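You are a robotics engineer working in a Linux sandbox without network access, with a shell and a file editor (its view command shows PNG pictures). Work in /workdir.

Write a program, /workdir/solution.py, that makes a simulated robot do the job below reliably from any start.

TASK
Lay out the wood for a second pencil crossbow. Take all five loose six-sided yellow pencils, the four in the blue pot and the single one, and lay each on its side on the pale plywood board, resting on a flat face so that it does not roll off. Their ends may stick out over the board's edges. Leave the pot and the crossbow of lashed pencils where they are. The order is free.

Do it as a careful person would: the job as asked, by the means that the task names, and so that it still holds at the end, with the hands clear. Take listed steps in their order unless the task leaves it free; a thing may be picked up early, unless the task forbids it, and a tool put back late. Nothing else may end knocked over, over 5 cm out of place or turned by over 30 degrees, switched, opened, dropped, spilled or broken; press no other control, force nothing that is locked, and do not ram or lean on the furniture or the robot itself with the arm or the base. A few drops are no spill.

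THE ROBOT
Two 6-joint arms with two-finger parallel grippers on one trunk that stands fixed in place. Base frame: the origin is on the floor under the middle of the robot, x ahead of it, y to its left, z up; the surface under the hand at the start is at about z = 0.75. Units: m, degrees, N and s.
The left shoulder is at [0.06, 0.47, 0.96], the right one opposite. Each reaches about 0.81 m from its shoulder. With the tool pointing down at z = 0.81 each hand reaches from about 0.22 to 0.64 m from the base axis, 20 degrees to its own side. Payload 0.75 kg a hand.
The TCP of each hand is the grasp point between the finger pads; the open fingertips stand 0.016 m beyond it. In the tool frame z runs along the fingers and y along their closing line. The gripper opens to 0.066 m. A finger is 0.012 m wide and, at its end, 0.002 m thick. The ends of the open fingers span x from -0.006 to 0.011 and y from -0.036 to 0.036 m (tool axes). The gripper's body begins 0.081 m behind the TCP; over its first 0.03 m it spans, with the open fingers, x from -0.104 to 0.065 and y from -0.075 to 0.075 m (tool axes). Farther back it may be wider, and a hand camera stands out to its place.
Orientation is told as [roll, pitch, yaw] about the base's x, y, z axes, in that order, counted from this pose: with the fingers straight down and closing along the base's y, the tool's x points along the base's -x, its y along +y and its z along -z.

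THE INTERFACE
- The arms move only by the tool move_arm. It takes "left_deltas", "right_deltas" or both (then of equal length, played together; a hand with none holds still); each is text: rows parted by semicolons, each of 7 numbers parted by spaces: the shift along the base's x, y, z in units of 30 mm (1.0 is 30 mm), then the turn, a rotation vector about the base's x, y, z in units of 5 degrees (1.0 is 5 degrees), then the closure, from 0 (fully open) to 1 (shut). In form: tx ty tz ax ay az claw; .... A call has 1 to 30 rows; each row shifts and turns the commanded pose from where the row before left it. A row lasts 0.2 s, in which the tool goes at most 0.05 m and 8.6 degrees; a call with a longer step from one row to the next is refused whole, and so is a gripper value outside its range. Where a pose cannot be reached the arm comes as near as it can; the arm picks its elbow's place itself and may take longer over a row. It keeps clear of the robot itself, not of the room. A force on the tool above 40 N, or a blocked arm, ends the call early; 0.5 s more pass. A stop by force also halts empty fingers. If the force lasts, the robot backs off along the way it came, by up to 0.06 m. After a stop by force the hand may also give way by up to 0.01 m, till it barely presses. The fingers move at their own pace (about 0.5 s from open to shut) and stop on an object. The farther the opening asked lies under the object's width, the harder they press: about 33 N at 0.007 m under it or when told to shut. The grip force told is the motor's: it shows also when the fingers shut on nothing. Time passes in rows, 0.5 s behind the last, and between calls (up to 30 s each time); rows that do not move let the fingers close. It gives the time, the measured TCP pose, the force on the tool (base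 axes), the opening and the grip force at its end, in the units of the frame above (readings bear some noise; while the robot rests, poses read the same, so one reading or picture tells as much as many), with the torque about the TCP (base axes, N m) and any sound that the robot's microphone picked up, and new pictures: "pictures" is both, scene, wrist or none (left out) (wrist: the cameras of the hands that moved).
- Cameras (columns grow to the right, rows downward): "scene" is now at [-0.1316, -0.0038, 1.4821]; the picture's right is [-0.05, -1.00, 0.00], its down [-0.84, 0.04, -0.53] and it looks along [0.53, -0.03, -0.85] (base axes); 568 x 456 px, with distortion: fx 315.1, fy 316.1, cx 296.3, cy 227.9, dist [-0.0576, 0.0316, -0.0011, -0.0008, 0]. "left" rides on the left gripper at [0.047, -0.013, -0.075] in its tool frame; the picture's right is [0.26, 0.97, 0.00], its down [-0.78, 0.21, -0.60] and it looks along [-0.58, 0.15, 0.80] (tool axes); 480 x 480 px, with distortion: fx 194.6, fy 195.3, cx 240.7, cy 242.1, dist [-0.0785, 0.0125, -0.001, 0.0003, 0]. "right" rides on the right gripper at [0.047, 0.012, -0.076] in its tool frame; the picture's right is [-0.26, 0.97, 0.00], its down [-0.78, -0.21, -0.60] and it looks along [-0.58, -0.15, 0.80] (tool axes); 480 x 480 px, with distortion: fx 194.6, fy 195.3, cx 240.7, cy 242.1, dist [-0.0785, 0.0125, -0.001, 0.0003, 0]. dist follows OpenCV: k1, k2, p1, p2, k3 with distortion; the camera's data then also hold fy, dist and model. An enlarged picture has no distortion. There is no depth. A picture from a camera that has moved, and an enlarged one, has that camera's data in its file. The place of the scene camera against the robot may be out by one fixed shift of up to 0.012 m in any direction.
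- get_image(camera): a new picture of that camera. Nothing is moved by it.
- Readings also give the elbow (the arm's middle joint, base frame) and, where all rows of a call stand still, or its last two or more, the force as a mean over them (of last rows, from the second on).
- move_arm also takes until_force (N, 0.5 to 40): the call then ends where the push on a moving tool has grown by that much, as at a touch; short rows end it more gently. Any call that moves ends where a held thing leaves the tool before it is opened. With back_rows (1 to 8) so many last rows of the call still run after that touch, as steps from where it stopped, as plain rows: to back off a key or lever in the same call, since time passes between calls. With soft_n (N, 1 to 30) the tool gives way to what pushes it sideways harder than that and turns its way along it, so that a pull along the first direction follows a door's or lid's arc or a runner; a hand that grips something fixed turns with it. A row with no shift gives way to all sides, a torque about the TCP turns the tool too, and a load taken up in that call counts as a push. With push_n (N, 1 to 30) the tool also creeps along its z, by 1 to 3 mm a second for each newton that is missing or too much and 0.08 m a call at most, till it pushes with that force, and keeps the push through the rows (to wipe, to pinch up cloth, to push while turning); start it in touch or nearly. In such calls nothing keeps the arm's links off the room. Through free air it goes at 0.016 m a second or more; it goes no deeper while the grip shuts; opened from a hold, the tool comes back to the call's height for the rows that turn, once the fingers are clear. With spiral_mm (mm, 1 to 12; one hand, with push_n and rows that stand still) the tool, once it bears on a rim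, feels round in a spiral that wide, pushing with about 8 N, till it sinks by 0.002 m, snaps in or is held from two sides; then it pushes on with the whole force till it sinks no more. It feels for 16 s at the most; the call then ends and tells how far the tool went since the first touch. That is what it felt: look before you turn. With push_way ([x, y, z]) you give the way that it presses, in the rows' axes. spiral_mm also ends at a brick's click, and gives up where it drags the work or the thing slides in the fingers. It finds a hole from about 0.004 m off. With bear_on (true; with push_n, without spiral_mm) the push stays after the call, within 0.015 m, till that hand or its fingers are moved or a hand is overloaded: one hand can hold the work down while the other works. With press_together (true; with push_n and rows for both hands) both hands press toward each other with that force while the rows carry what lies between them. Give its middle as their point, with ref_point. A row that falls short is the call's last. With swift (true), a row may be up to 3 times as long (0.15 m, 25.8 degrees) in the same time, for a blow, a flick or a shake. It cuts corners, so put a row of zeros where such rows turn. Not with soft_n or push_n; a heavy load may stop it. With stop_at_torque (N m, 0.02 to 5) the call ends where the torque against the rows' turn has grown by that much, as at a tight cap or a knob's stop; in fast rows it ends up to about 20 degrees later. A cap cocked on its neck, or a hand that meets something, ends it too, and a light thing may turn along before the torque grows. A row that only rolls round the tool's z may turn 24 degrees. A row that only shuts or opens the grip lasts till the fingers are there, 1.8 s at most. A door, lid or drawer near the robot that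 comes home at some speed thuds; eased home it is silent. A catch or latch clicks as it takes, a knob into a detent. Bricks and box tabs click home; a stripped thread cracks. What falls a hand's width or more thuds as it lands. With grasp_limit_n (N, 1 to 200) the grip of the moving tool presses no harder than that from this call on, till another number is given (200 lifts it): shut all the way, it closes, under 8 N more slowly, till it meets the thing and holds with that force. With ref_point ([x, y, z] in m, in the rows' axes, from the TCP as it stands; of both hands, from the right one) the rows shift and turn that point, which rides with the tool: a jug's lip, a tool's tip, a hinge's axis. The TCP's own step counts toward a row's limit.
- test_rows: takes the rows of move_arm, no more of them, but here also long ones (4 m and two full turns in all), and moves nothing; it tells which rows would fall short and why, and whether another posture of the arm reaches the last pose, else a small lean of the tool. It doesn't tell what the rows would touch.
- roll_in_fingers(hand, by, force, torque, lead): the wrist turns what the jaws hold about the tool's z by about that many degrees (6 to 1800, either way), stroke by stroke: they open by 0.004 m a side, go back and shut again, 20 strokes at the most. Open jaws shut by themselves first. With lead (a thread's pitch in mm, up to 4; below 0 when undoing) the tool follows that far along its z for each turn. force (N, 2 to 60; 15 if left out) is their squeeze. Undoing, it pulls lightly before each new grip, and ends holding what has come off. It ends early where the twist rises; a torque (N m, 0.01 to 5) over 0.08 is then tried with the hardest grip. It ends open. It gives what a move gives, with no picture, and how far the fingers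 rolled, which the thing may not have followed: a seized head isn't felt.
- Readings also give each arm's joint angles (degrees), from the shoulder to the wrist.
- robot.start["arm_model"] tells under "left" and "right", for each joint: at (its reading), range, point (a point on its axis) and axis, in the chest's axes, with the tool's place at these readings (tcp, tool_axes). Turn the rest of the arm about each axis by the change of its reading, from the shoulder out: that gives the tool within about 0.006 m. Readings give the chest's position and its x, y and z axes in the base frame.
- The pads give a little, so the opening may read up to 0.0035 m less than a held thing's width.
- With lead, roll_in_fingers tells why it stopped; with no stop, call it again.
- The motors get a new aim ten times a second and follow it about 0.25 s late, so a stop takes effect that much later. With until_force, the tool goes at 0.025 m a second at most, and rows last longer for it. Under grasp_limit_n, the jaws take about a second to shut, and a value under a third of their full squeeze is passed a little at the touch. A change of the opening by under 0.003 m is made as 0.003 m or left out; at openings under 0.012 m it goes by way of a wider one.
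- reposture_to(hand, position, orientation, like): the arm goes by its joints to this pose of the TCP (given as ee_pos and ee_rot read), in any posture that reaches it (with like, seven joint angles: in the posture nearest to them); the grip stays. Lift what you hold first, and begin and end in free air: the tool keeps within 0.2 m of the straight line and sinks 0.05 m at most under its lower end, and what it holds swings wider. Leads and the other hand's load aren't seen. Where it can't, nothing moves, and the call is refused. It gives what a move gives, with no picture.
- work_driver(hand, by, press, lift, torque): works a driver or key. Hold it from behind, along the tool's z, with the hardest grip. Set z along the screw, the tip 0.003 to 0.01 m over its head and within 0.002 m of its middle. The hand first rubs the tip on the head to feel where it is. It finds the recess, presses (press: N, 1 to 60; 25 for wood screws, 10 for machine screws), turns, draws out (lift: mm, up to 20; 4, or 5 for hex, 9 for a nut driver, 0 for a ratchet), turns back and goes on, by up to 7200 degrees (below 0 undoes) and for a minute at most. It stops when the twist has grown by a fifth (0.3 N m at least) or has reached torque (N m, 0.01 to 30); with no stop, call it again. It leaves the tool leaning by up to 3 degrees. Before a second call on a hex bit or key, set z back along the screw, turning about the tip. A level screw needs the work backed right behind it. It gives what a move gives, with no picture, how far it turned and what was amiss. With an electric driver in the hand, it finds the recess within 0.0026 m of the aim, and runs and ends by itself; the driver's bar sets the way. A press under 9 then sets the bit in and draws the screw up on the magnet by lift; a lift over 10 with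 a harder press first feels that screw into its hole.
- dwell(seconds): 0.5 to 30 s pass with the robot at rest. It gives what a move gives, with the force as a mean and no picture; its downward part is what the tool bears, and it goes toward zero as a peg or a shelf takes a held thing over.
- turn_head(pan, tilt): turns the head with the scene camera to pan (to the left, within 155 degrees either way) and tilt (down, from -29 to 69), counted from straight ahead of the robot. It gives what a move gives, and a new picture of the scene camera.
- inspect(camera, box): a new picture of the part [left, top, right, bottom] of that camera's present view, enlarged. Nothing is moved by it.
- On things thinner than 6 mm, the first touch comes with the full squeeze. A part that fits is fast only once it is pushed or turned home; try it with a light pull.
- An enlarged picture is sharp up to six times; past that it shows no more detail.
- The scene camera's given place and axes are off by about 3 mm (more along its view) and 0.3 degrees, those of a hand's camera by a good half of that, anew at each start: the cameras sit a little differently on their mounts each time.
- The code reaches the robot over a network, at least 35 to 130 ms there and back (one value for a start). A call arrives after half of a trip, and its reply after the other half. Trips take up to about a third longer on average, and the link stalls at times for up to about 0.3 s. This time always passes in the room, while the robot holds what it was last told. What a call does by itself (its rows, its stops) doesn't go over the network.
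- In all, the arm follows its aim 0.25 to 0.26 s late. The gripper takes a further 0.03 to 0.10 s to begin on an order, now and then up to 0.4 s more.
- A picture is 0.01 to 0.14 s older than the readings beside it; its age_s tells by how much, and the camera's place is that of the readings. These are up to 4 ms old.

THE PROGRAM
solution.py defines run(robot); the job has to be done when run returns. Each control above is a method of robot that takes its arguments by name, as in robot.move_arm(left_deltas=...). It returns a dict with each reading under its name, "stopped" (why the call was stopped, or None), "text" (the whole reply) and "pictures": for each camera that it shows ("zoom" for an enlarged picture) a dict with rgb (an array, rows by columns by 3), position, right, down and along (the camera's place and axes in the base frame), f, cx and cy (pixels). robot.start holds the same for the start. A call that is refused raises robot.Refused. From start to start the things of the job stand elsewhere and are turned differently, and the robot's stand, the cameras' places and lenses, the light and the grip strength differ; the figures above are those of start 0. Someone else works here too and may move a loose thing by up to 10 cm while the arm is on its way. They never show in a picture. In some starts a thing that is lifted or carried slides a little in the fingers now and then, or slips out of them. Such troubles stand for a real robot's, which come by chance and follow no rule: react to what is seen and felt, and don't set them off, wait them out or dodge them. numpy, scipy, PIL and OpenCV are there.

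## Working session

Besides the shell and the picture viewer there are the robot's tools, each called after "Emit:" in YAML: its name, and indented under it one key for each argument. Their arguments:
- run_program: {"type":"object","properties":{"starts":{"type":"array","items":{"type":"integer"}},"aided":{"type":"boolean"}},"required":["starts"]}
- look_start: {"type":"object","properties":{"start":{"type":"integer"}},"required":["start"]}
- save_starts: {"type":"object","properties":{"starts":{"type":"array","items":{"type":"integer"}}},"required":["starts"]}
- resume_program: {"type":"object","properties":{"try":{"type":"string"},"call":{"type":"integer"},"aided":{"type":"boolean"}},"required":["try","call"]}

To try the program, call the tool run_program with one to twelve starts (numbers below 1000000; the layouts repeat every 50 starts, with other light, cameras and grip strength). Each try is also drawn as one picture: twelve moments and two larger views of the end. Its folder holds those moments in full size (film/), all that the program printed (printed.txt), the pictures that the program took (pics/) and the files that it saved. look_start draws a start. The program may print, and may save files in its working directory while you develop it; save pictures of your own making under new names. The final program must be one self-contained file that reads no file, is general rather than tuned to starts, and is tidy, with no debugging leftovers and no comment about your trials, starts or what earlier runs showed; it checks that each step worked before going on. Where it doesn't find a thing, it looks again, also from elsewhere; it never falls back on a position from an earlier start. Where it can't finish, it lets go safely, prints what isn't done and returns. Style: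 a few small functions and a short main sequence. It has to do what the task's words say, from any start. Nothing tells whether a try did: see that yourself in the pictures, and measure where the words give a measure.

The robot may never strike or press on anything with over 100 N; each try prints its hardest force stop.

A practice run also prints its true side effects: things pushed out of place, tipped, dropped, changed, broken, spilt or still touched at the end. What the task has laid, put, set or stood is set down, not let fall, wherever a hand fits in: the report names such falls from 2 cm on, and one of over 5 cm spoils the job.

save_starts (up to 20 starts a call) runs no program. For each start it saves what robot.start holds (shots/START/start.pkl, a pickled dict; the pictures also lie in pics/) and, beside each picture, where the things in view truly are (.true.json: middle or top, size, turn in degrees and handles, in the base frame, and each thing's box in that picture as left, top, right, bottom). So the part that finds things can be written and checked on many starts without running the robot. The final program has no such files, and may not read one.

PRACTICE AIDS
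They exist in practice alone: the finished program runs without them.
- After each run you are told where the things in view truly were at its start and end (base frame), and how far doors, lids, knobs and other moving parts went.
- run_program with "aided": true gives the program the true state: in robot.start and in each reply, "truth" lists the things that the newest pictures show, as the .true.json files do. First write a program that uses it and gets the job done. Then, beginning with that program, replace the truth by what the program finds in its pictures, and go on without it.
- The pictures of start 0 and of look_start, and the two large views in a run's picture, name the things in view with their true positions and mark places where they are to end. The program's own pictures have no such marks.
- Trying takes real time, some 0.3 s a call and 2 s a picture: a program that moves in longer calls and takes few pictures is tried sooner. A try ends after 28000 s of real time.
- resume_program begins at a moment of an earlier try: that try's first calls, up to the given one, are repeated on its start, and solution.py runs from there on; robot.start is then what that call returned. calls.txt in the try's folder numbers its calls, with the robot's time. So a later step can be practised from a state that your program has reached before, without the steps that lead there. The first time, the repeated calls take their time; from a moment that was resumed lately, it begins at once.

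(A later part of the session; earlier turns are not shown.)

Emit:
run_program:
  starts: [38,7139,250040,891,64042,3393,500544,12045,96,88847,4748,731999]

```text
start 38: the program ran to its end; ended at 713 s after 278 calls; force stops 0; side effects: none; picture: runs/020_start38/film.png
truly, at the start (base frame, m): yellow pencil middle [0.328, -0.177, 0.84], turned -90.0 degrees; plywood board middle [0.415, 0.006, 0.756], turned 56.0 degrees; yellow pencil middle [0.347, -0.142, 0.84], turned -90.0 degrees; yellow pencil middle [0.311, -0.123, 0.84], turned -90.0 degrees; yellow pencil middle [0.293, -0.158, 0.84], turned -90.0 degrees; yellow pencil middle [0.34, 0.3, 0.754], turned -90.0 degrees; pencil pot middle [0.32, -0.15, 0.8], turned -90.0 degrees; knotted rubber band middle [0.524, -0.244, 0.751]; knotted rubber band middle [0.517, -0.305, 0.751]; rubber band middle [0.509, 0.159, 0.751]; white plastic dart middle [0.613, -0.27, 0.751], turned -90.0 degrees; pen barrel middle [0.649, -0.268, 0.754], turned 93.0 degrees; rubber band middle [0.705, -0.108, 0.751]; spare plastic dart middle [0.518, 0.383, 0.756], turned -88.0 degrees; spare plastic dart middle [0.533, 0.383, 0.756], turned -89.0 degrees
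truly, at the end (base frame, m): yellow pencil middle [0.385, 0.026, 0.765], turned 147.0 degrees; plywood board middle [0.416, 0.006, 0.756], turned 55.0 degrees; yellow pencil middle [0.399, 0.017, 0.765], turned 145.0 degrees; yellow pencil middle [0.434, -0.006, 0.765], turned 145.0 degrees; yellow pencil middle [0.414, 0.005, 0.765], turned -35.0 degrees; yellow pencil middle [0.447, -0.019, 0.766], turned -35.0 degrees; pencil crossbow middle [0.318, -0.715, 0.76], turned -90.0 degrees; spare plastic dart middle [0.518, 0.383, 0.756], turned -88.0 degrees; spare plastic dart middle [0.533, 0.383, 0.756], turned -89.0 degrees; red dart tray middle [0.54, 0.38, 0.758], turned -90.0 degrees; spare plastic dart middle [0.548, 0.374, 0.756], turned -90.0 degrees; knotted rubber band middle [0.517, -0.305, 0.751]; clothes peg lever middle [0.564, -0.578, 0.759], turned to -0.0 degrees (shut 0.0, open 19.0); spare plastic dart middle [0.562, 0.381, 0.756], turned -91.0 degrees; clothes peg middle [0.572, -0.575, 0.759], turned -90.0 degrees; pencil pot middle [0.32, -0.149, 0.8], turned -90.0 degrees
truly, parts that move: clothes peg lever turns from 0 (shut) to 19 (open) degrees: -0 at the start, -0 to -0 on the way, -0 at the end; red target paddle turns from 0 (shut) to 92 (open) degrees: -0 at the start, -0 to -0 on the way, -0 at the end; blue target paddle turns from 0 (shut) to 92 (open) degrees: -0 at the start, -0 to -0 on the way, -0 at the end; lamp head turns from -50 (shut) to 25 (open) degrees: 0 at the start, 0 to 0 on the way, 0 at the end; clothes peg lever turns from 0 (shut) to 19 (open) degrees: -0 at the start, -0 to -0 on the way, -0 at the end; clothes peg trigger turns from 0 (shut) to 19 (open) degrees: -0 at the start, -0 to -0 on the way, -0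 at the end; clothes peg lever turns from 0 (shut) to 19 (open) degrees: -0 at the start, -0 to -0 on the way, -0 at the end
a pencil has come to rest on an edge
All five pencils lie on the board.

start 7139: the program ran to its end; ended at 562 s after 227 calls; force stops 0; side effects: none; picture: runs/020_start7139/film.png
truly, at the start (base frame, m): yellow pencil middle [0.378, -0.277, 0.84], turned -90.0 degrees; plywood board middle [0.327, 0.031, 0.756], turned -87.0 degrees; yellow pencil middle [0.397, -0.242, 0.84], turned -90.0 degrees; yellow pencil middle [0.361, -0.223, 0.84], turned -90.0 degrees; yellow pencil middle [0.343, -0.258, 0.84], turned -90.0 degrees; yellow pencil middle [0.39, 0.2, 0.754], turned -90.0 degrees; pencil pot middle [0.37, -0.25, 0.8], turned -90.0 degrees; rubber band middle [0.558, 0.059, 0.751]; spare plastic dart middle [0.568, 0.283, 0.756], turned -88.0 degrees; knotted rubber band middle [0.574, -0.344, 0.751]; spare plastic dart middle [0.583, 0.283, 0.756], turned -89.0 degrees; red dart tray middle [0.59, 0.28, 0.758], turned -90.0 degrees; spare plastic dart middle [0.598, 0.274, 0.756], turned -90.0 degrees; knotted rubber band middle [0.567, -0.405, 0.751]; spare plastic dart middle [0.612, 0.281, 0.756], turned -91.0 degrees; rubber band middle [0.732, 0.05, 0.751]
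truly, at the end (base frame, m): yellow pencil middle [0.285, 0.03, 0.766], turned -176.0 degrees; plywood board middle [0.331, 0.033, 0.756], turned -87.0 degrees; yellow pencil middle [0.301, 0.03, 0.766], turned -177.0 degrees; yellow pencil middle [0.348, 0.033, 0.766], turned -178.0 degrees; yellow pencil middle [0.325, 0.029, 0.765], turned 2.0 degrees; yellow pencil middle [0.367, 0.037, 0.766], turned -178.0 degrees; pencil pot middle [0.37, -0.25, 0.8], turned -90.0 degrees; knotted rubber band middle [0.567, -0.405, 0.751]; pencil crossbow middle [0.368, -0.815, 0.76], turned -90.0 degrees; spare plastic dart middle [0.568, 0.283, 0.756], turned -88.0 degrees
truly, parts that move: red target paddle turns from 0 (shut) to 92 (open) degrees: -0 at the start, -0 to -0 on the way, -0 at the end; blue target paddle turns from 0 (shut) to 92 (open) degrees: -0 at the start, -0 to -0 on the way, -0 at the end; lamp head turns from -50 (shut) to 25 (open) degrees: 0 at the start, 0 to 0 on the way, 0 at the end; clothes peg lever turns from 0 (shut) to 19 (open) degrees: -0 at the start, -0 to -0 on the way, -0 at the end; clothes peg lever turns from 0 (shut) to 19 (open) degrees: -0 at the start, -0 to -0 on the way, -0 at the end; clothes peg lever turns from 0 (shut) to 19 (open) degrees: -0 at the start, -0 to -0 on the way, -0 at the end
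All five pencils lie on the board.

start 250040: the program ran to its end; ended at 561 s after 217 calls; force stops 0; side effects: none; picture: runs/020_start250040/film.png
truly, at the start (base frame, m): yellow pencil middle [0.379, -0.227, 0.84], turned -90.0 degrees; plywood board middle [0.462, -0.021, 0.756], turned -100.0 degrees; yellow pencil middle [0.397, -0.192, 0.84], turned -90.0 degrees; yellow pencil middle [0.361, -0.173, 0.84], turned -90.0 degrees; yellow pencil middle [0.343, -0.208, 0.84], turned -90.0 degrees; yellow pencil middle [0.39, 0.25, 0.754], turned -90.0 degrees; pencil pot middle [0.37, -0.2, 0.8], turned -90.0 degrees; knotted rubber band middle [0.574, -0.294, 0.751]; knotted rubber band middle [0.567, -0.355, 0.751]; rubber band middle [0.558, 0.109, 0.751]; white plastic dart middle [0.663, -0.32, 0.751], turned -90.0 degrees; pen barrel middle [0.699, -0.318, 0.754], turned 93.0 degrees; spare plastic dart middle [0.568, 0.333, 0.756], turned -88.0 degrees; spare plastic dart middle [0.583, 0.333, 0.756], turned -89.0 degrees; red dart tray middle [0.59, 0.33, 0.758], turned -90.0 degrees; spare plastic dart middle [0.598, 0.324, 0.756], turned -90.0 degrees
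truly, at the end (base frame, m): yellow pencil middle [0.479, -0.024, 0.765], turned 170.0 degrees; plywood board middle [0.462, -0.021, 0.756], turned -100.0 degrees; yellow pencil middle [0.459, -0.023, 0.765], turned -10.0 degrees; yellow pencil middle [0.422, -0.014, 0.765], turned 170.0 degrees; yellow pencil middle [0.441, -0.019, 0.765], turned -11.0 degrees; yellow pencil middle [0.501, -0.029, 0.766], turned -10.0 degrees; pencil pot middle [0.371, -0.2, 0.8], turned -89.0 degrees; pencil crossbow middle [0.368, -0.765, 0.76], turned -90.0 degrees; spare plastic dart middle [0.568, 0.333, 0.756], turned -88.0 degrees; knotted rubber band middle [0.567, -0.355, 0.751]; spare plastic dart middle [0.583, 0.333, 0.756], turned -89.0 degrees; red dart tray middle [0.59, 0.33, 0.758], turned -90.0 degrees; spare plastic dart middle [0.598, 0.324, 0.756], turned -90.0 degrees; spare plastic dart middle [0.612, 0.331, 0.756], turned -91.0 degrees
truly, parts that move: red target paddle turns from 0 (shut) to 92 (open) degrees: -0 at the start, -0 to -0 on the way, -0 at the end; lamp head turns from -50 (shut) to 25 (open) degrees: 0 at the start, 0 to 0 on the way, 0 at the end; clothes peg lever turns from 0 (shut) to 19 (open) degrees: -0 at the start, -0 to -0 on the way, -0 at the end; clothes peg lever turns from 0 (shut) to 19 (open) degrees: -0 at the start, -0 to -0 on the way, -0 at the end; blue target paddle turns from 0 (shut) to 92 (open) degrees: -0 at the start, -0 to -0 on the way, -0 at the end; clothes peg lever turns from 0 (shut) to 19 (open) degrees: -0 at the start, -0 to -0 on the way, -0 at the end
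All five pencils lie on the board.

start 891: the program ran to its end; ended at 608 s after 234 calls; force stops 0; side effects: none; picture: runs/020_start891/film.png
truly, at the start (base frame, m): yellow pencil middle [0.328, -0.227, 0.84], turned -90.0 degrees; plywood board middle [0.325, 0.077, 0.756], turned 41.0 degrees; yellow pencil middle [0.347, -0.192, 0.84], turned -90.0 degrees; yellow pencil middle [0.311, -0.173, 0.84], turned -90.0 degrees; yellow pencil middle [0.293, -0.208, 0.84], turned -90.0 degrees; yellow pencil middle [0.34, 0.25, 0.754], turned -90.0 degrees; pencil pot middle [0.32, -0.2, 0.8], turned -90.0 degrees; knotted rubber band middle [0.524, -0.294, 0.751]; rubber band middle [0.509, 0.109, 0.751]; knotted rubber band middle [0.517, -0.355, 0.751]
truly, at the end (base frame, m): yellow pencil middle [0.31, 0.09, 0.765], turned -49.0 degrees; plywood board middle [0.326, 0.076, 0.756], turned 42.0 degrees; yellow pencil middle [0.324, 0.075, 0.765], turned -48.0 degrees; yellow pencil middle [0.348, 0.048, 0.765], turned -48.0 degrees; yellow pencil middle [0.337, 0.062, 0.765], turned -48.0 degrees; yellow pencil middle [0.303, 0.107, 0.766], turned 132.0 degrees; pencil pot middle [0.319, -0.2, 0.8], turned -90.0 degrees; knotted rubber band middle [0.517, -0.355, 0.751]; pencil crossbow middle [0.318, -0.765, 0.76], turned -90.0 degrees; spare plastic dart middle [0.518, 0.333, 0.756], turned -88.0 degrees; spare plastic dart middle [0.533, 0.333, 0.756], turned -89.0 degrees; red dart tray middle [0.54, 0.33, 0.758], turned -90.0 degrees; spare plastic dart middle [0.548, 0.324, 0.756], turned -90.0 degrees; spare plastic dart middle [0.562, 0.331, 0.756], turned -91.0 degrees; clothes peg lever middle [0.564, -0.628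, 0.759], turned to -0.0 degrees (shut 0.0, open 19.0); clothes peg middle [0.572, -0.625, 0.759], turned -90.0 degrees
truly, parts that move: red target paddle turns from 0 (shut) to 92 (open) degrees: -0 at the start, -0 to -0 on the way, -0 at the end; clothes peg lever turns from 0 (shut) to 19 (open) degrees: -0 at the start, -0 to -0 on the way, -0 at the end; blue target paddle turns from 0 (shut) to 92 (open) degrees: -0 at the start, -0 to -0 on the way, -0 at the end; lamp head turns from -50 (shut) to 25 (open) degrees: 0 at the start, 0 to 0 on the way, 0 at the end
All five pencils lie on the board.

start 64042: the program ran to its end; ended at 561 s after 223 calls; force stops 0; side effects: none; picture: runs/020_start64042/film.png
truly, at the start (base frame, m): yellow pencil middle [0.378, -0.177, 0.84], turned -90.0 degrees; plywood board middle [0.313, 0.056, 0.756], turned 1.0 degrees; yellow pencil middle [0.397, -0.142, 0.84], turned -90.0 degrees; yellow pencil middle [0.361, -0.123, 0.84], turned -90.0 degrees; yellow pencil middle [0.343, -0.158, 0.84], turned -90.0 degrees; yellow pencil middle [0.39, 0.3, 0.754], turned -90.0 degrees; pencil pot middle [0.37, -0.15, 0.8], turned -90.0 degrees; knotted rubber band middle [0.574, -0.244, 0.751]; knotted rubber band middle [0.567, -0.305, 0.751]; rubber band middle [0.559, 0.159, 0.751]; white plastic dart middle [0.663, -0.27, 0.751], turned -90.0 degrees
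truly, at the end (base frame, m): yellow pencil middle [0.314, 0.056, 0.766], turned -180.0 degrees; plywood board middle [0.314, 0.058, 0.756], turned 1.0 degrees; yellow pencil middle [0.295, 0.056, 0.765], turned 0.0 degrees; yellow pencil middle [0.275, 0.056, 0.765], turned 0.0 degrees; yellow pencil middle [0.333, 0.056, 0.765], turned -178.0 degrees; yellow pencil middle [0.352, 0.056, 0.766], turned 1.0 degrees; pencil crossbow middle [0.368, -0.715, 0.76], turned -90.0 degrees; spare plastic dart middle [0.568, 0.383, 0.756], turned -88.0 degrees; spare plastic dart middle [0.583, 0.383, 0.756], turned -89.0 degrees; pencil pot middle [0.37, -0.15, 0.8], turned -90.0 degrees; clothes peg trigger middle [0.369, -0.779, 0.771], turned to -0.0 degrees (shut 0.0, open 19.0); red dart tray middle [0.59, 0.38, 0.758], turned -90.0 degrees; spare plastic dart middle [0.598, 0.374, 0.756], turned -90.0 degrees; clothes peg lever middle [0.614, -0.578, 0.759], turned to -0.0 degrees (shut 0.0, open 19.0); spare plastic dart middle [0.612, 0.381, 0.756], turned -91.0 degrees; clothes peg middle [0.622, -0.575, 0.759], turned -90.0 degrees
truly, parts that move: red target paddle turns from 0 (shut) to 92 (open) degrees: -0 at the start, -0 to -0 on the way, -0 at the end; clothes peg trigger turns from 0 (shut) to 19 (open) degrees: -0 at the start, -0 to -0 on the way, -0 at the end; clothes peg lever turns from 0 (shut) to 19 (open) degrees: -0 at the start, -0 to -0 on the way, -0 at the end; lamp head turns from -50 (shut) to 25 (open) degrees: 0 at the start, 0 to 0 on the way, 0 at the end; blue target paddle turns from 0 (shut) to 92 (open) degrees: -0 at the start, -0 to -0 on the way, -0 at the end
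All five pencils lie on the board.

start 3393: the program ran to its end; ended at 624 s after 239 calls; force stops 0; side effects: none; picture: runs/020_start3393/film.png
truly, at the start (base frame, m): yellow pencil middle [0.328, -0.277, 0.84], turned -90.0 degrees; plywood board middle [0.408, -0.057, 0.756], turned -115.0 degrees; yellow pencil middle [0.347, -0.242, 0.84], turned -90.0 degrees; yellow pencil middle [0.311, -0.223, 0.84], turned -90.0 degrees; yellow pencil middle [0.293, -0.258, 0.84], turned -90.0 degrees; yellow pencil middle [0.34, 0.2, 0.754], turned -90.0 degrees; pencil pot middle [0.32, -0.25, 0.8], turned -90.0 degrees; rubber band middle [0.508, 0.059, 0.751]; knotted rubber band middle [0.524, -0.344, 0.751]; knotted rubber band middle [0.517, -0.405, 0.751]; spare plastic dart middle [0.518, 0.283, 0.756], turned -88.0 degrees; spare plastic dart middle [0.533, 0.283, 0.756], turned -89.0 degrees; spare plastic dart middle [0.548, 0.274, 0.756], turned -90.0 degrees; red dart tray middle [0.54, 0.28, 0.758], turned -90.0 degrees; spare plastic dart middle [0.562, 0.281, 0.756], turned -91.0 degrees; rubber band middle [0.682, 0.05, 0.751]
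truly, at the end (base frame, m): yellow pencil middle [0.424, -0.065, 0.765], turned -26.0 degrees; plywood board middle [0.407, -0.057, 0.756], turned -115.0 degrees; yellow pencil middle [0.408, -0.057, 0.765], turned -25.0 degrees; yellow pencil middle [0.374, -0.042, 0.765], turned 156.0 degrees; yellow pencil middle [0.39, -0.05, 0.765], turned -25.0 degrees; yellow pencil middle [0.442, -0.077, 0.766], turned -25.0 degrees; pencil pot middle [0.318, -0.25, 0.8], turned -89.0 degrees; knotted rubber band middle [0.517, -0.405, 0.751]; knotted rubber band middle [0.524, -0.344, 0.751]; spare plastic dart middle [0.518, 0.283, 0.756], turned -88.0 degrees; spare plastic dart middle [0.533, 0.283, 0.756], turned -89.0 degrees; pencil crossbow middle [0.318, -0.815, 0.76], turned -90.0 degrees; red dart tray middle [0.54, 0.28, 0.758], turned -90.0 degrees; spare plastic dart middle [0.548, 0.274, 0.756], turned -90.0 degrees; white plastic dart middle [0.613, -0.37, 0.751], turned -90.0 degrees; spare plastic dart middle [0.562, 0.281, 0.756], turned -91.0 degrees
truly, parts that move: red target paddle turns from 0 (shut) to 92 (open) degrees: -0 at the start, -0 to -0 on the way, -0 at the end; blue target paddle turns from 0 (shut) to 92 (open) degrees: -0 at the start, -0 to -0 on the way, -0 at the end; clothes peg lever turns from 0 (shut) to 19 (open) degrees: -0 at the start, -0 to -0 on the way, -0 at the end; lamp head turns from -50 (shut) to 25 (open) degrees: 0 at the start, 0 to 0 on the way, 0 at the end
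All five pencils lie on the board.

start 500544: the program ran to its end; ended at 633 s after 244 calls; force stops 0; side effects: none; picture: runs/020_start500544/film.png
truly, at the start (base frame, m): yellow pencil middle [0.329, -0.277, 0.84], turned -90.0 degrees; plywood board middle [0.309, 0.021, 0.756], turned -84.0 degrees; yellow pencil middle [0.347, -0.242, 0.84], turned -90.0 degrees; yellow pencil middle [0.311, -0.223, 0.84], turned -90.0 degrees; yellow pencil middle [0.293, -0.258, 0.84], turned -90.0 degrees; yellow pencil middle [0.34, 0.2, 0.754], turned -90.0 degrees; pencil pot middle [0.32, -0.25, 0.8], turned -90.0 degrees; knotted rubber band middle [0.524, -0.344, 0.751]; knotted rubber band middle [0.517, -0.405, 0.751]; rubber band middle [0.508, 0.059, 0.751]; white plastic dart middle [0.613, -0.37, 0.751], turned -90.0 degrees; pen barrel middle [0.649, -0.368, 0.754], turned 93.0 degrees; spare plastic dart middle [0.518, 0.283, 0.756], turned -88.0 degrees; lamp head middle [0.728, -0.356, 1.219], turned to 0.0 degrees (shut -50.0, open 25.0); spare plastic dart middle [0.533, 0.283, 0.756], turned -89.0 degrees; spare plastic dart middle [0.548, 0.274, 0.756], turned -90.0 degrees
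truly, at the end (base frame, m): yellow pencil middle [0.329, 0.025, 0.765], turned 6.0 degrees; plywood board middle [0.311, 0.023, 0.756], turned -83.0 degrees; yellow pencil middle [0.308, 0.023, 0.765], turned 5.0 degrees; yellow pencil middle [0.269, 0.019, 0.765], turned 6.0 degrees; yellow pencil middle [0.289, 0.02, 0.765], turned 5.0 degrees; yellow pencil middle [0.349, 0.024, 0.766], turned 6.0 degrees; pencil pot middle [0.32, -0.25, 0.8], turned -90.0 degrees; knotted rubber band middle [0.517, -0.405, 0.751]; spare plastic dart middle [0.518, 0.283, 0.756], turned -88.0 degrees; spare plastic dart middle [0.533, 0.283, 0.756], turned -89.0 degrees; red dart tray middle [0.54, 0.28, 0.758], turned -90.0 degrees; pencil crossbow middle [0.318, -0.815, 0.76], turned -90.0 degrees; spare plastic dart middle [0.548, 0.274, 0.756], turned -90.0 degrees; spare plastic dart middle [0.562, 0.281, 0.756], turned -91.0 degrees; white plastic dart middle [0.613, -0.37, 0.751], turned -90.0 degrees; clothes peg lever middle [0.564, -0.678, 0.759], turned to -0.0 degrees (shut 0.0, open 19.0)
truly, parts that move: lamp head turns from -50 (shut) to 25 (open) degrees: 0 at the start, 0 to 0 on the way, 0 at the end; red target paddle turns from 0 (shut) to 92 (open) degrees: -0 at the start, -0 to -0 on the way, -0 at the end; clothes peg lever turns from 0 (shut) to 19 (open) degrees: -0 at the start, -0 to -0 on the way, -0 at the end; blue target paddle turns from 0 (shut) to 92 (open) degrees: -0 at the start, -0 to -0 on the way, -0 at the end
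All five pencils lie on the board.

start 12045: the program ran to its end; ended at 568 s after 224 calls; force stops 0; side effects: none; picture: runs/020_start12045/film.png
truly, at the start (base frame, m): yellow pencil middle [0.378, -0.177, 0.84], turned -90.0 degrees; plywood board middle [0.315, 0.107, 0.756], turned -35.0 degrees; yellow pencil middle [0.397, -0.142, 0.84], turned -90.0 degrees; yellow pencil middle [0.361, -0.123, 0.84], turned -90.0 degrees; yellow pencil middle [0.343, -0.158, 0.84], turned -90.0 degrees; yellow pencil middle [0.39, 0.3, 0.754], turned -90.0 degrees; pencil pot middle [0.37, -0.15, 0.8], turned -90.0 degrees; rubber band middle [0.559, 0.159, 0.751]; knotted rubber band middle [0.574, -0.244, 0.751]; spare plastic dart middle [0.568, 0.383, 0.756], turned -88.0 degrees; knotted rubber band middle [0.567, -0.305, 0.751]; spare plastic dart middle [0.583, 0.383, 0.756], turned -89.0 degrees
truly, at the end (base frame, m): yellow pencil middle [0.299, 0.123, 0.765], turned -37.0 degrees; plywood board middle [0.314, 0.11, 0.756], turned -36.0 degrees; yellow pencil middle [0.316, 0.111, 0.765], turned -36.0 degrees; yellow pencil middle [0.346, 0.086, 0.765], turned -36.0 degrees; yellow pencil middle [0.327, 0.103, 0.765], turned 144.0 degrees; yellow pencil middle [0.282, 0.134, 0.766], turned 144.0 degrees; pencil crossbow middle [0.368, -0.715, 0.76], turned -90.0 degrees; spare plastic dart middle [0.568, 0.383, 0.756], turned -88.0 degrees; pencil pot middle [0.369, -0.15, 0.8], turned -90.0 degrees; spare plastic dart middle [0.583, 0.383, 0.756], turned -89.0 degrees; red dart tray middle [0.59, 0.38, 0.758], turned -90.0 degrees; clothes peg trigger middle [0.369, -0.779, 0.771], turned to -0.0 degrees (shut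 0.0, open 19.0); spare plastic dart middle [0.598, 0.374, 0.756], turned -90.0 degrees; clothes peg lever middle [0.614, -0.578, 0.759], turned to -0.0 degrees (shut 0.0, open 19.0); clothes peg middle [0.622, -0.575, 0.759], turned -90.0 degrees
truly, parts that move: red target paddle turns from 0 (shut) to 92 (open) degrees: -0 at the start, -0 to -0 on the way, -0 at the end; clothes peg trigger turns from 0 (shut) to 19 (open) degrees: -0 at the start, -0 to -0 on the way, -0 at the end; clothes peg lever turns from 0 (shut) to 19 (open) degrees: -0 at the start, -0 to -0 on the way, -0 at the end; lamp head turns from -50 (shut) to 25 (open) degrees: 0 at the start, 0 to 0 on the way, 0 at the end; blue target paddle turns from 0 (shut) to 92 (open) degrees: -0 at the start, -0 to -0 on the way, -0 at the end
All five pencils lie on the board.

start 96: the program ran to its end; ended at 570 s after 226 calls; force stops 0; side effects: none; picture: runs/020_start96/film.png
truly, at the start (base frame, m): yellow pencil middle [0.378, -0.177, 0.84], turned -90.0 degrees; plywood board middle [0.407, -0.028, 0.756], turned 178.0 degrees; yellow pencil middle [0.397, -0.142, 0.84], turned -90.0 degrees; yellow pencil middle [0.361, -0.123, 0.84], turned -90.0 degrees; yellow pencil middle [0.343, -0.158, 0.84], turned -90.0 degrees; yellow pencil middle [0.39, 0.3, 0.754], turned -90.0 degrees; pencil pot middle [0.37, -0.15, 0.8], turned -90.0 degrees; rubber band middle [0.559, 0.159, 0.751]; knotted rubber band middle [0.574, -0.244, 0.751]; knotted rubber band middle [0.567, -0.305, 0.751]; spare plastic dart middle [0.568, 0.383, 0.756], turned -88.0 degrees; spare plastic dart middle [0.583, 0.383, 0.756], turned -89.0 degrees
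truly, at the end (base frame, m): yellow pencil middle [0.409, -0.01, 0.765], turned -92.0 degrees; plywood board middle [0.408, -0.027, 0.756], turned 178.0 degrees; yellow pencil middle [0.408, -0.028, 0.765], turned 89.0 degrees; yellow pencil middle [0.406, -0.068, 0.765], turned 90.0 degrees; yellow pencil middle [0.407, -0.046, 0.765], turned -92.0 degrees; yellow pencil middle [0.411, 0.01, 0.766], turned 88.0 degrees; pencil crossbow middle [0.368, -0.715, 0.76], turned -90.0 degrees; spare plastic dart middle [0.568, 0.383, 0.756], turned -88.0 degrees; pencil pot middle [0.369, -0.15, 0.8], turned -88.0 degrees; spare plastic dart middle [0.583, 0.383, 0.756], turned -89.0 degrees; red dart tray middle [0.59, 0.38, 0.758], turned -90.0 degrees; clothes peg trigger middle [0.369, -0.779, 0.771], turned to -0.0 degrees (shut 0.0, open 19.0); spare plastic dart middle [0.598, 0.374, 0.756], turned -90.0 degrees; knotted rubber band middle [0.567, -0.305, 0.751]; spare plastic dart middle [0.612, 0.381, 0.756], turned -91.0 degrees; clothes peg lever middle [0.614, -0.578, 0.759], turned to -0.0 degrees (shut 0.0, open 19.0)
truly, parts that move: red target paddle turns from 0 (shut) to 92 (open) degrees: -0 at the start, -0 to -0 on the way, -0 at the end; clothes peg lever turns from 0 (shut) to 19 (open) degrees: -0 at the start, -0 to -0 on the way, -0 at the end; clothes peg trigger turns from 0 (shut) to 19 (open) degrees: -0 at the start, -0 to -0 on the way, -0 at the end; blue target paddle turns from 0 (shut) to 92 (open) degrees: -0 at the start, -0 to -0 on the way, -0 at the end; lamp head turns from -50 (shut) to 25 (open) degrees: 0 at the start, 0 to 0 on the way, 0 at the end
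All five pencils lie on the board.

start 88847: the program ran to its end; ended at 619 s after 236 calls; force stops 0; side effects: none; picture: runs/020_start88847/film.png
truly, at the start (base frame, m): yellow pencil middle [0.329, -0.277, 0.84], turned -90.0 degrees; plywood board middle [0.413, 0.035, 0.756], turned 97.0 degrees; yellow pencil middle [0.347, -0.242, 0.84], turned -90.0 degrees; yellow pencil middle [0.311, -0.223, 0.84], turned -90.0 degrees; yellow pencil middle [0.293, -0.258, 0.84], turned -90.0 degrees; yellow pencil middle [0.34, 0.2, 0.754], turned -90.0 degrees; pencil pot middle [0.32, -0.25, 0.8], turned -90.0 degrees; rubber band middle [0.508, 0.059, 0.751]; knotted rubber band middle [0.524, -0.344, 0.751]; knotted rubber band middle [0.517, -0.405, 0.751]; lamp head middle [0.728, -0.356, 1.219], turned to 0.0 degrees (shut -50.0, open 25.0); white plastic dart middle [0.613, -0.37, 0.751], turned -90.0 degrees; spare plastic dart middle [0.518, 0.283, 0.756], turned -88.0 degrees
truly, at the end (base frame, m): yellow pencil middle [0.411, 0.034, 0.765], turned 5.0 degrees; plywood board middle [0.414, 0.037, 0.756], turned 97.0 degrees; yellow pencil middle [0.392, 0.034, 0.765], turned -172.0 degrees; yellow pencil middle [0.432, 0.039, 0.766], turned -174.0 degrees; yellow pencil middle [0.373, 0.032, 0.765], turned 7.0 degrees; yellow pencil middle [0.453, 0.038, 0.766], turned 7.0 degrees; pencil pot middle [0.32, -0.25, 0.8], turned -90.0 degrees; knotted rubber band middle [0.517, -0.405, 0.751]; spare plastic dart middle [0.518, 0.283, 0.756], turned -88.0 degrees; spare plastic dart middle [0.533, 0.283, 0.756], turned -89.0 degrees; red dart tray middle [0.54, 0.28, 0.758], turned -90.0 degrees; pencil crossbow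 middle [0.318, -0.815, 0.76], turned -90.0 degrees; spare plastic dart middle [0.548, 0.274, 0.756], turned -90.0 degrees; spare plastic dart middle [0.562, 0.281, 0.756], turned -91.0 degrees; clothes peg lever middle [0.564, -0.678, 0.759], turned to -0.0 degrees (shut 0.0, open 19.0); white plastic dart middle [0.613, -0.37, 0.751], turned -90.0 degrees
truly, parts that move: lamp head turns from -50 (shut) to 25 (open) degrees: 0 at the start, 0 to 0 on the way, 0 at the end; red target paddle turns from 0 (shut) to 92 (open) degrees: -0 at the start, -0 to -0 on the way, -0 at the end; blue target paddle turns from 0 (shut) to 92 (open) degrees: -0 at the start, -0 to -0 on the way, -0 at the end; clothes peg lever turns from 0 (shut) to 19 (open) degrees: -0 at the start, -0 to -0 on the way, -0 at the end; lamp arm turns from -25 (shut) to 35 (open) degrees: 0 at the start, 0 to 0 on the way, 0 at the end
All five pencils lie on the board.

start 4748: the program ran to its end; ended at 561 s after 230 calls; force stops 0; side effects: none; picture: runs/020_start4748/film.png
truly, at the start (base frame, m): yellow pencil middle [0.378, -0.277, 0.84], turned -90.0 degrees; plywood board middle [0.309, -0.032, 0.756], turned -38.0 degrees; yellow pencil middle [0.397, -0.242, 0.84], turned -90.0 degrees; yellow pencil middle [0.361, -0.223, 0.84], turned -90.0 degrees; yellow pencil middle [0.343, -0.258, 0.84], turned -90.0 degrees; yellow pencil middle [0.39, 0.2, 0.754], turned -90.0 degrees; pencil pot middle [0.37, -0.25, 0.8], turned -90.0 degrees; knotted rubber band middle [0.574, -0.344, 0.751]; knotted rubber band middle [0.567, -0.405, 0.751]; white plastic dart middle [0.663, -0.37, 0.751], turned -90.0 degrees; pen barrel middle [0.699, -0.368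, 0.754], turned 93.0 degrees; rubber band middle [0.558, 0.059, 0.751]; lamp head middle [0.778, -0.356, 1.219], turned to 0.0 degrees (shut -50.0, open 25.0); rubber band middle [0.755, -0.208, 0.751]
truly, at the end (base frame, m): yellow pencil middle [0.294, -0.047, 0.765], turned 51.0 degrees; plywood board middle [0.31, -0.029, 0.756], turned -37.0 degrees; yellow pencil middle [0.307, -0.029, 0.765], turned -127.0 degrees; yellow pencil middle [0.319, -0.014, 0.765], turned -126.0 degrees; yellow pencil middle [0.283, -0.06, 0.765], turned 51.0 degrees; yellow pencil middle [0.33, 0.001, 0.766], turned -127.0 degrees; pencil pot middle [0.369, -0.25, 0.8], turned -90.0 degrees; knotted rubber band middle [0.567, -0.405, 0.751]; knotted rubber band middle [0.574, -0.344, 0.751]; pencil crossbow middle [0.368, -0.815, 0.76], turned -90.0 degrees; spare plastic dart middle [0.568, 0.283, 0.756], turned -88.0 degrees
truly, parts that move: lamp head turns from -50 (shut) to 25 (open) degrees: 0 at the start, 0 to 0 on the way, 0 at the end; red target paddle turns from 0 (shut) to 92 (open) degrees: -0 at the start, -0 to -0 on the way, -0 at the end; blue target paddle turns from 0 (shut) to 92 (open) degrees: -0 at the start, -0 to -0 on the way, -0 at the end; clothes peg lever turns from 0 (shut) to 19 (open) degrees: -0 at the start, -0 to -0 on the way, -0 at the end; clothes peg lever turns from 0 (shut) to 19 (open) degrees: -0 at the start, -0 to -0 on the way, -0 at the end; clothes peg lever turns from 0 (shut) to 19 (open) degrees: -0 at the start, -0 to -0 on the way, -0 at the end
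All five pencils lie on the board.

start 731999: the program ran to its end; ended at 484 s after 193 calls; force stops 0; side effects: none; picture: runs/020_start731999/film.png
truly, at the start (base frame, m): yellow pencil middle [0.329, -0.277, 0.84], turned -90.0 degrees; plywood board middle [0.396, -0.027, 0.756], turned 81.0 degrees; yellow pencil middle [0.347, -0.242, 0.84], turned -90.0 degrees; yellow pencil middle [0.311, -0.223, 0.84], turned -90.0 degrees; yellow pencil middle [0.293, -0.258, 0.84], turned -90.0 degrees; yellow pencil middle [0.34, 0.2, 0.754], turned -90.0 degrees; rubber band middle [0.508, 0.059, 0.751]; pencil pot middle [0.32, -0.25, 0.8], turned -90.0 degrees; knotted rubber band middle [0.524, -0.344, 0.751]; knotted rubber band middle [0.517, -0.405, 0.751]; rubber band middle [0.682, 0.05, 0.751]; spare plastic dart middle [0.518, 0.283, 0.756], turned -88.0 degrees; spare plastic dart middle [0.533, 0.283, 0.756], turned -89.0 degrees; spare plastic dart middle [0.548, 0.274, 0.756], turned -90.0 degrees; red dart tray middle [0.54, 0.28, 0.758], turned -90.0 degrees; white plastic dart middle [0.613, -0.37, 0.751], turned -90.0 degrees
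truly, at the end (base frame, m): yellow pencil middle [0.416, -0.031, 0.765], turned -10.0 degrees; plywood board middle [0.397, -0.027, 0.756], turned 81.0 degrees; yellow pencil middle [0.395, -0.027, 0.765], turned -10.0 degrees; yellow pencil middle [0.311, -0.223, 0.84], turned -90.0 degrees; yellow pencil middle [0.294, -0.259, 0.84], turned -89.0 degrees; yellow pencil middle [0.433, -0.034, 0.766], turned -9.0 degrees; pencil pot middle [0.321, -0.25, 0.8], turned -89.0 degrees; spare plastic dart middle [0.518, 0.283, 0.756], turned -88.0 degrees; spare plastic dart middle [0.533, 0.283, 0.756], turned -89.0 degrees; red dart tray middle [0.54, 0.28, 0.758], turned -90.0 degrees; spare plastic dart middle [0.548, 0.274, 0.756], turned -90.0 degrees; spare plastic dart middle [0.562, 0.281, 0.756], turned -91.0 degrees
truly, parts that move: red target paddle turns from 0 (shut) to 92 (open) degrees: -0 at the start, -0 to -0 on the way, -0 at the end; blue target paddle turns from 0 (shut) to 92 (open) degrees: -0 at the start, -0 to -0 on the way, -0 at the end; clothes peg lever turns from 0 (shut) to 19 (open) degrees: -0 at the start, -0 to -0 on the way, -0 at the end; lamp head turns from -50 (shut) to 25 (open) degrees: 0 at the start, 0 to 0 on the way, 0 at the end
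the right arm did not arrive
the right arm did not arrive
the right arm did not arrive
the right arm did not arrive
the right arm did not arrive
the right arm did not arrive
the right arm did not arrive
the right arm did not arrive
the right arm did not arrive
the right arm did not arrive
the right arm did not arrive
the right arm did not arrive
Not done: the hands are not clear.
Not done: 3 of the five pencils have been laid on the board.
```

```bash
cd /workdir && ls && ls runs/020_start731999/ runs/020_start731999/film && cat runs/020_start731999/printed.txt | head -40 && wc -l core.py
```

```text
an1.py
an10.py
an11.py
an12.py
an13.py
an14.py
an15.py
an16.py
an17.py
an18.py
an19.py
an2.py
an20.py
an21.py
an22.py
an23.py
an24.py
an25.py
an26.py
an27.py
an28.py
an29.py
an3.py
an4.py
an5.py
core.py
core_v1.py
core_v2.py
core_v3.py
core_v4.py
core_v5.py
core_v6.py
core_v7.py
dbg.py
e1.py
e2.py
e3.py
ed.py
hf.sh
inj.py
kin.py
m0.png
m1.png
m2.png
m3.png
mdbg.py
mk.sh
mock.py
mont.py
pics
pl.py
prof.py
runs
shots
show.py
solution.py
start0
t1.py
vw.py
x1.py
x2.py
x3.py
x4.py
x5.py
x6.py
x7.py
x8.py
zset.py
runs/020_start731999/:
calls.txt
film
film.png
pics
printed.txt
solution.py

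runs/020_start731999/film:
00_0s.png
01_20s.png
02_39s.png
03_72s.png
04_103s.png
05_125s.png
06_161s.png
07_200s.png
08_262s.png
09_334s.png
10_401s.png
11_484s.png
the right arm did not arrive
the right arm did not arrive
the right arm did not arrive
the right arm did not arrive
the right arm did not arrive
the right arm did not arrive
the right arm did not arrive
the right arm did not arrive
the right arm did not arrive
the right arm did not arrive
the right arm did not arrive
the right arm did not arrive
Not done: the hands are not clear.
Not done: 3 of the five pencils have been laid on the board.
1051 core.py
```

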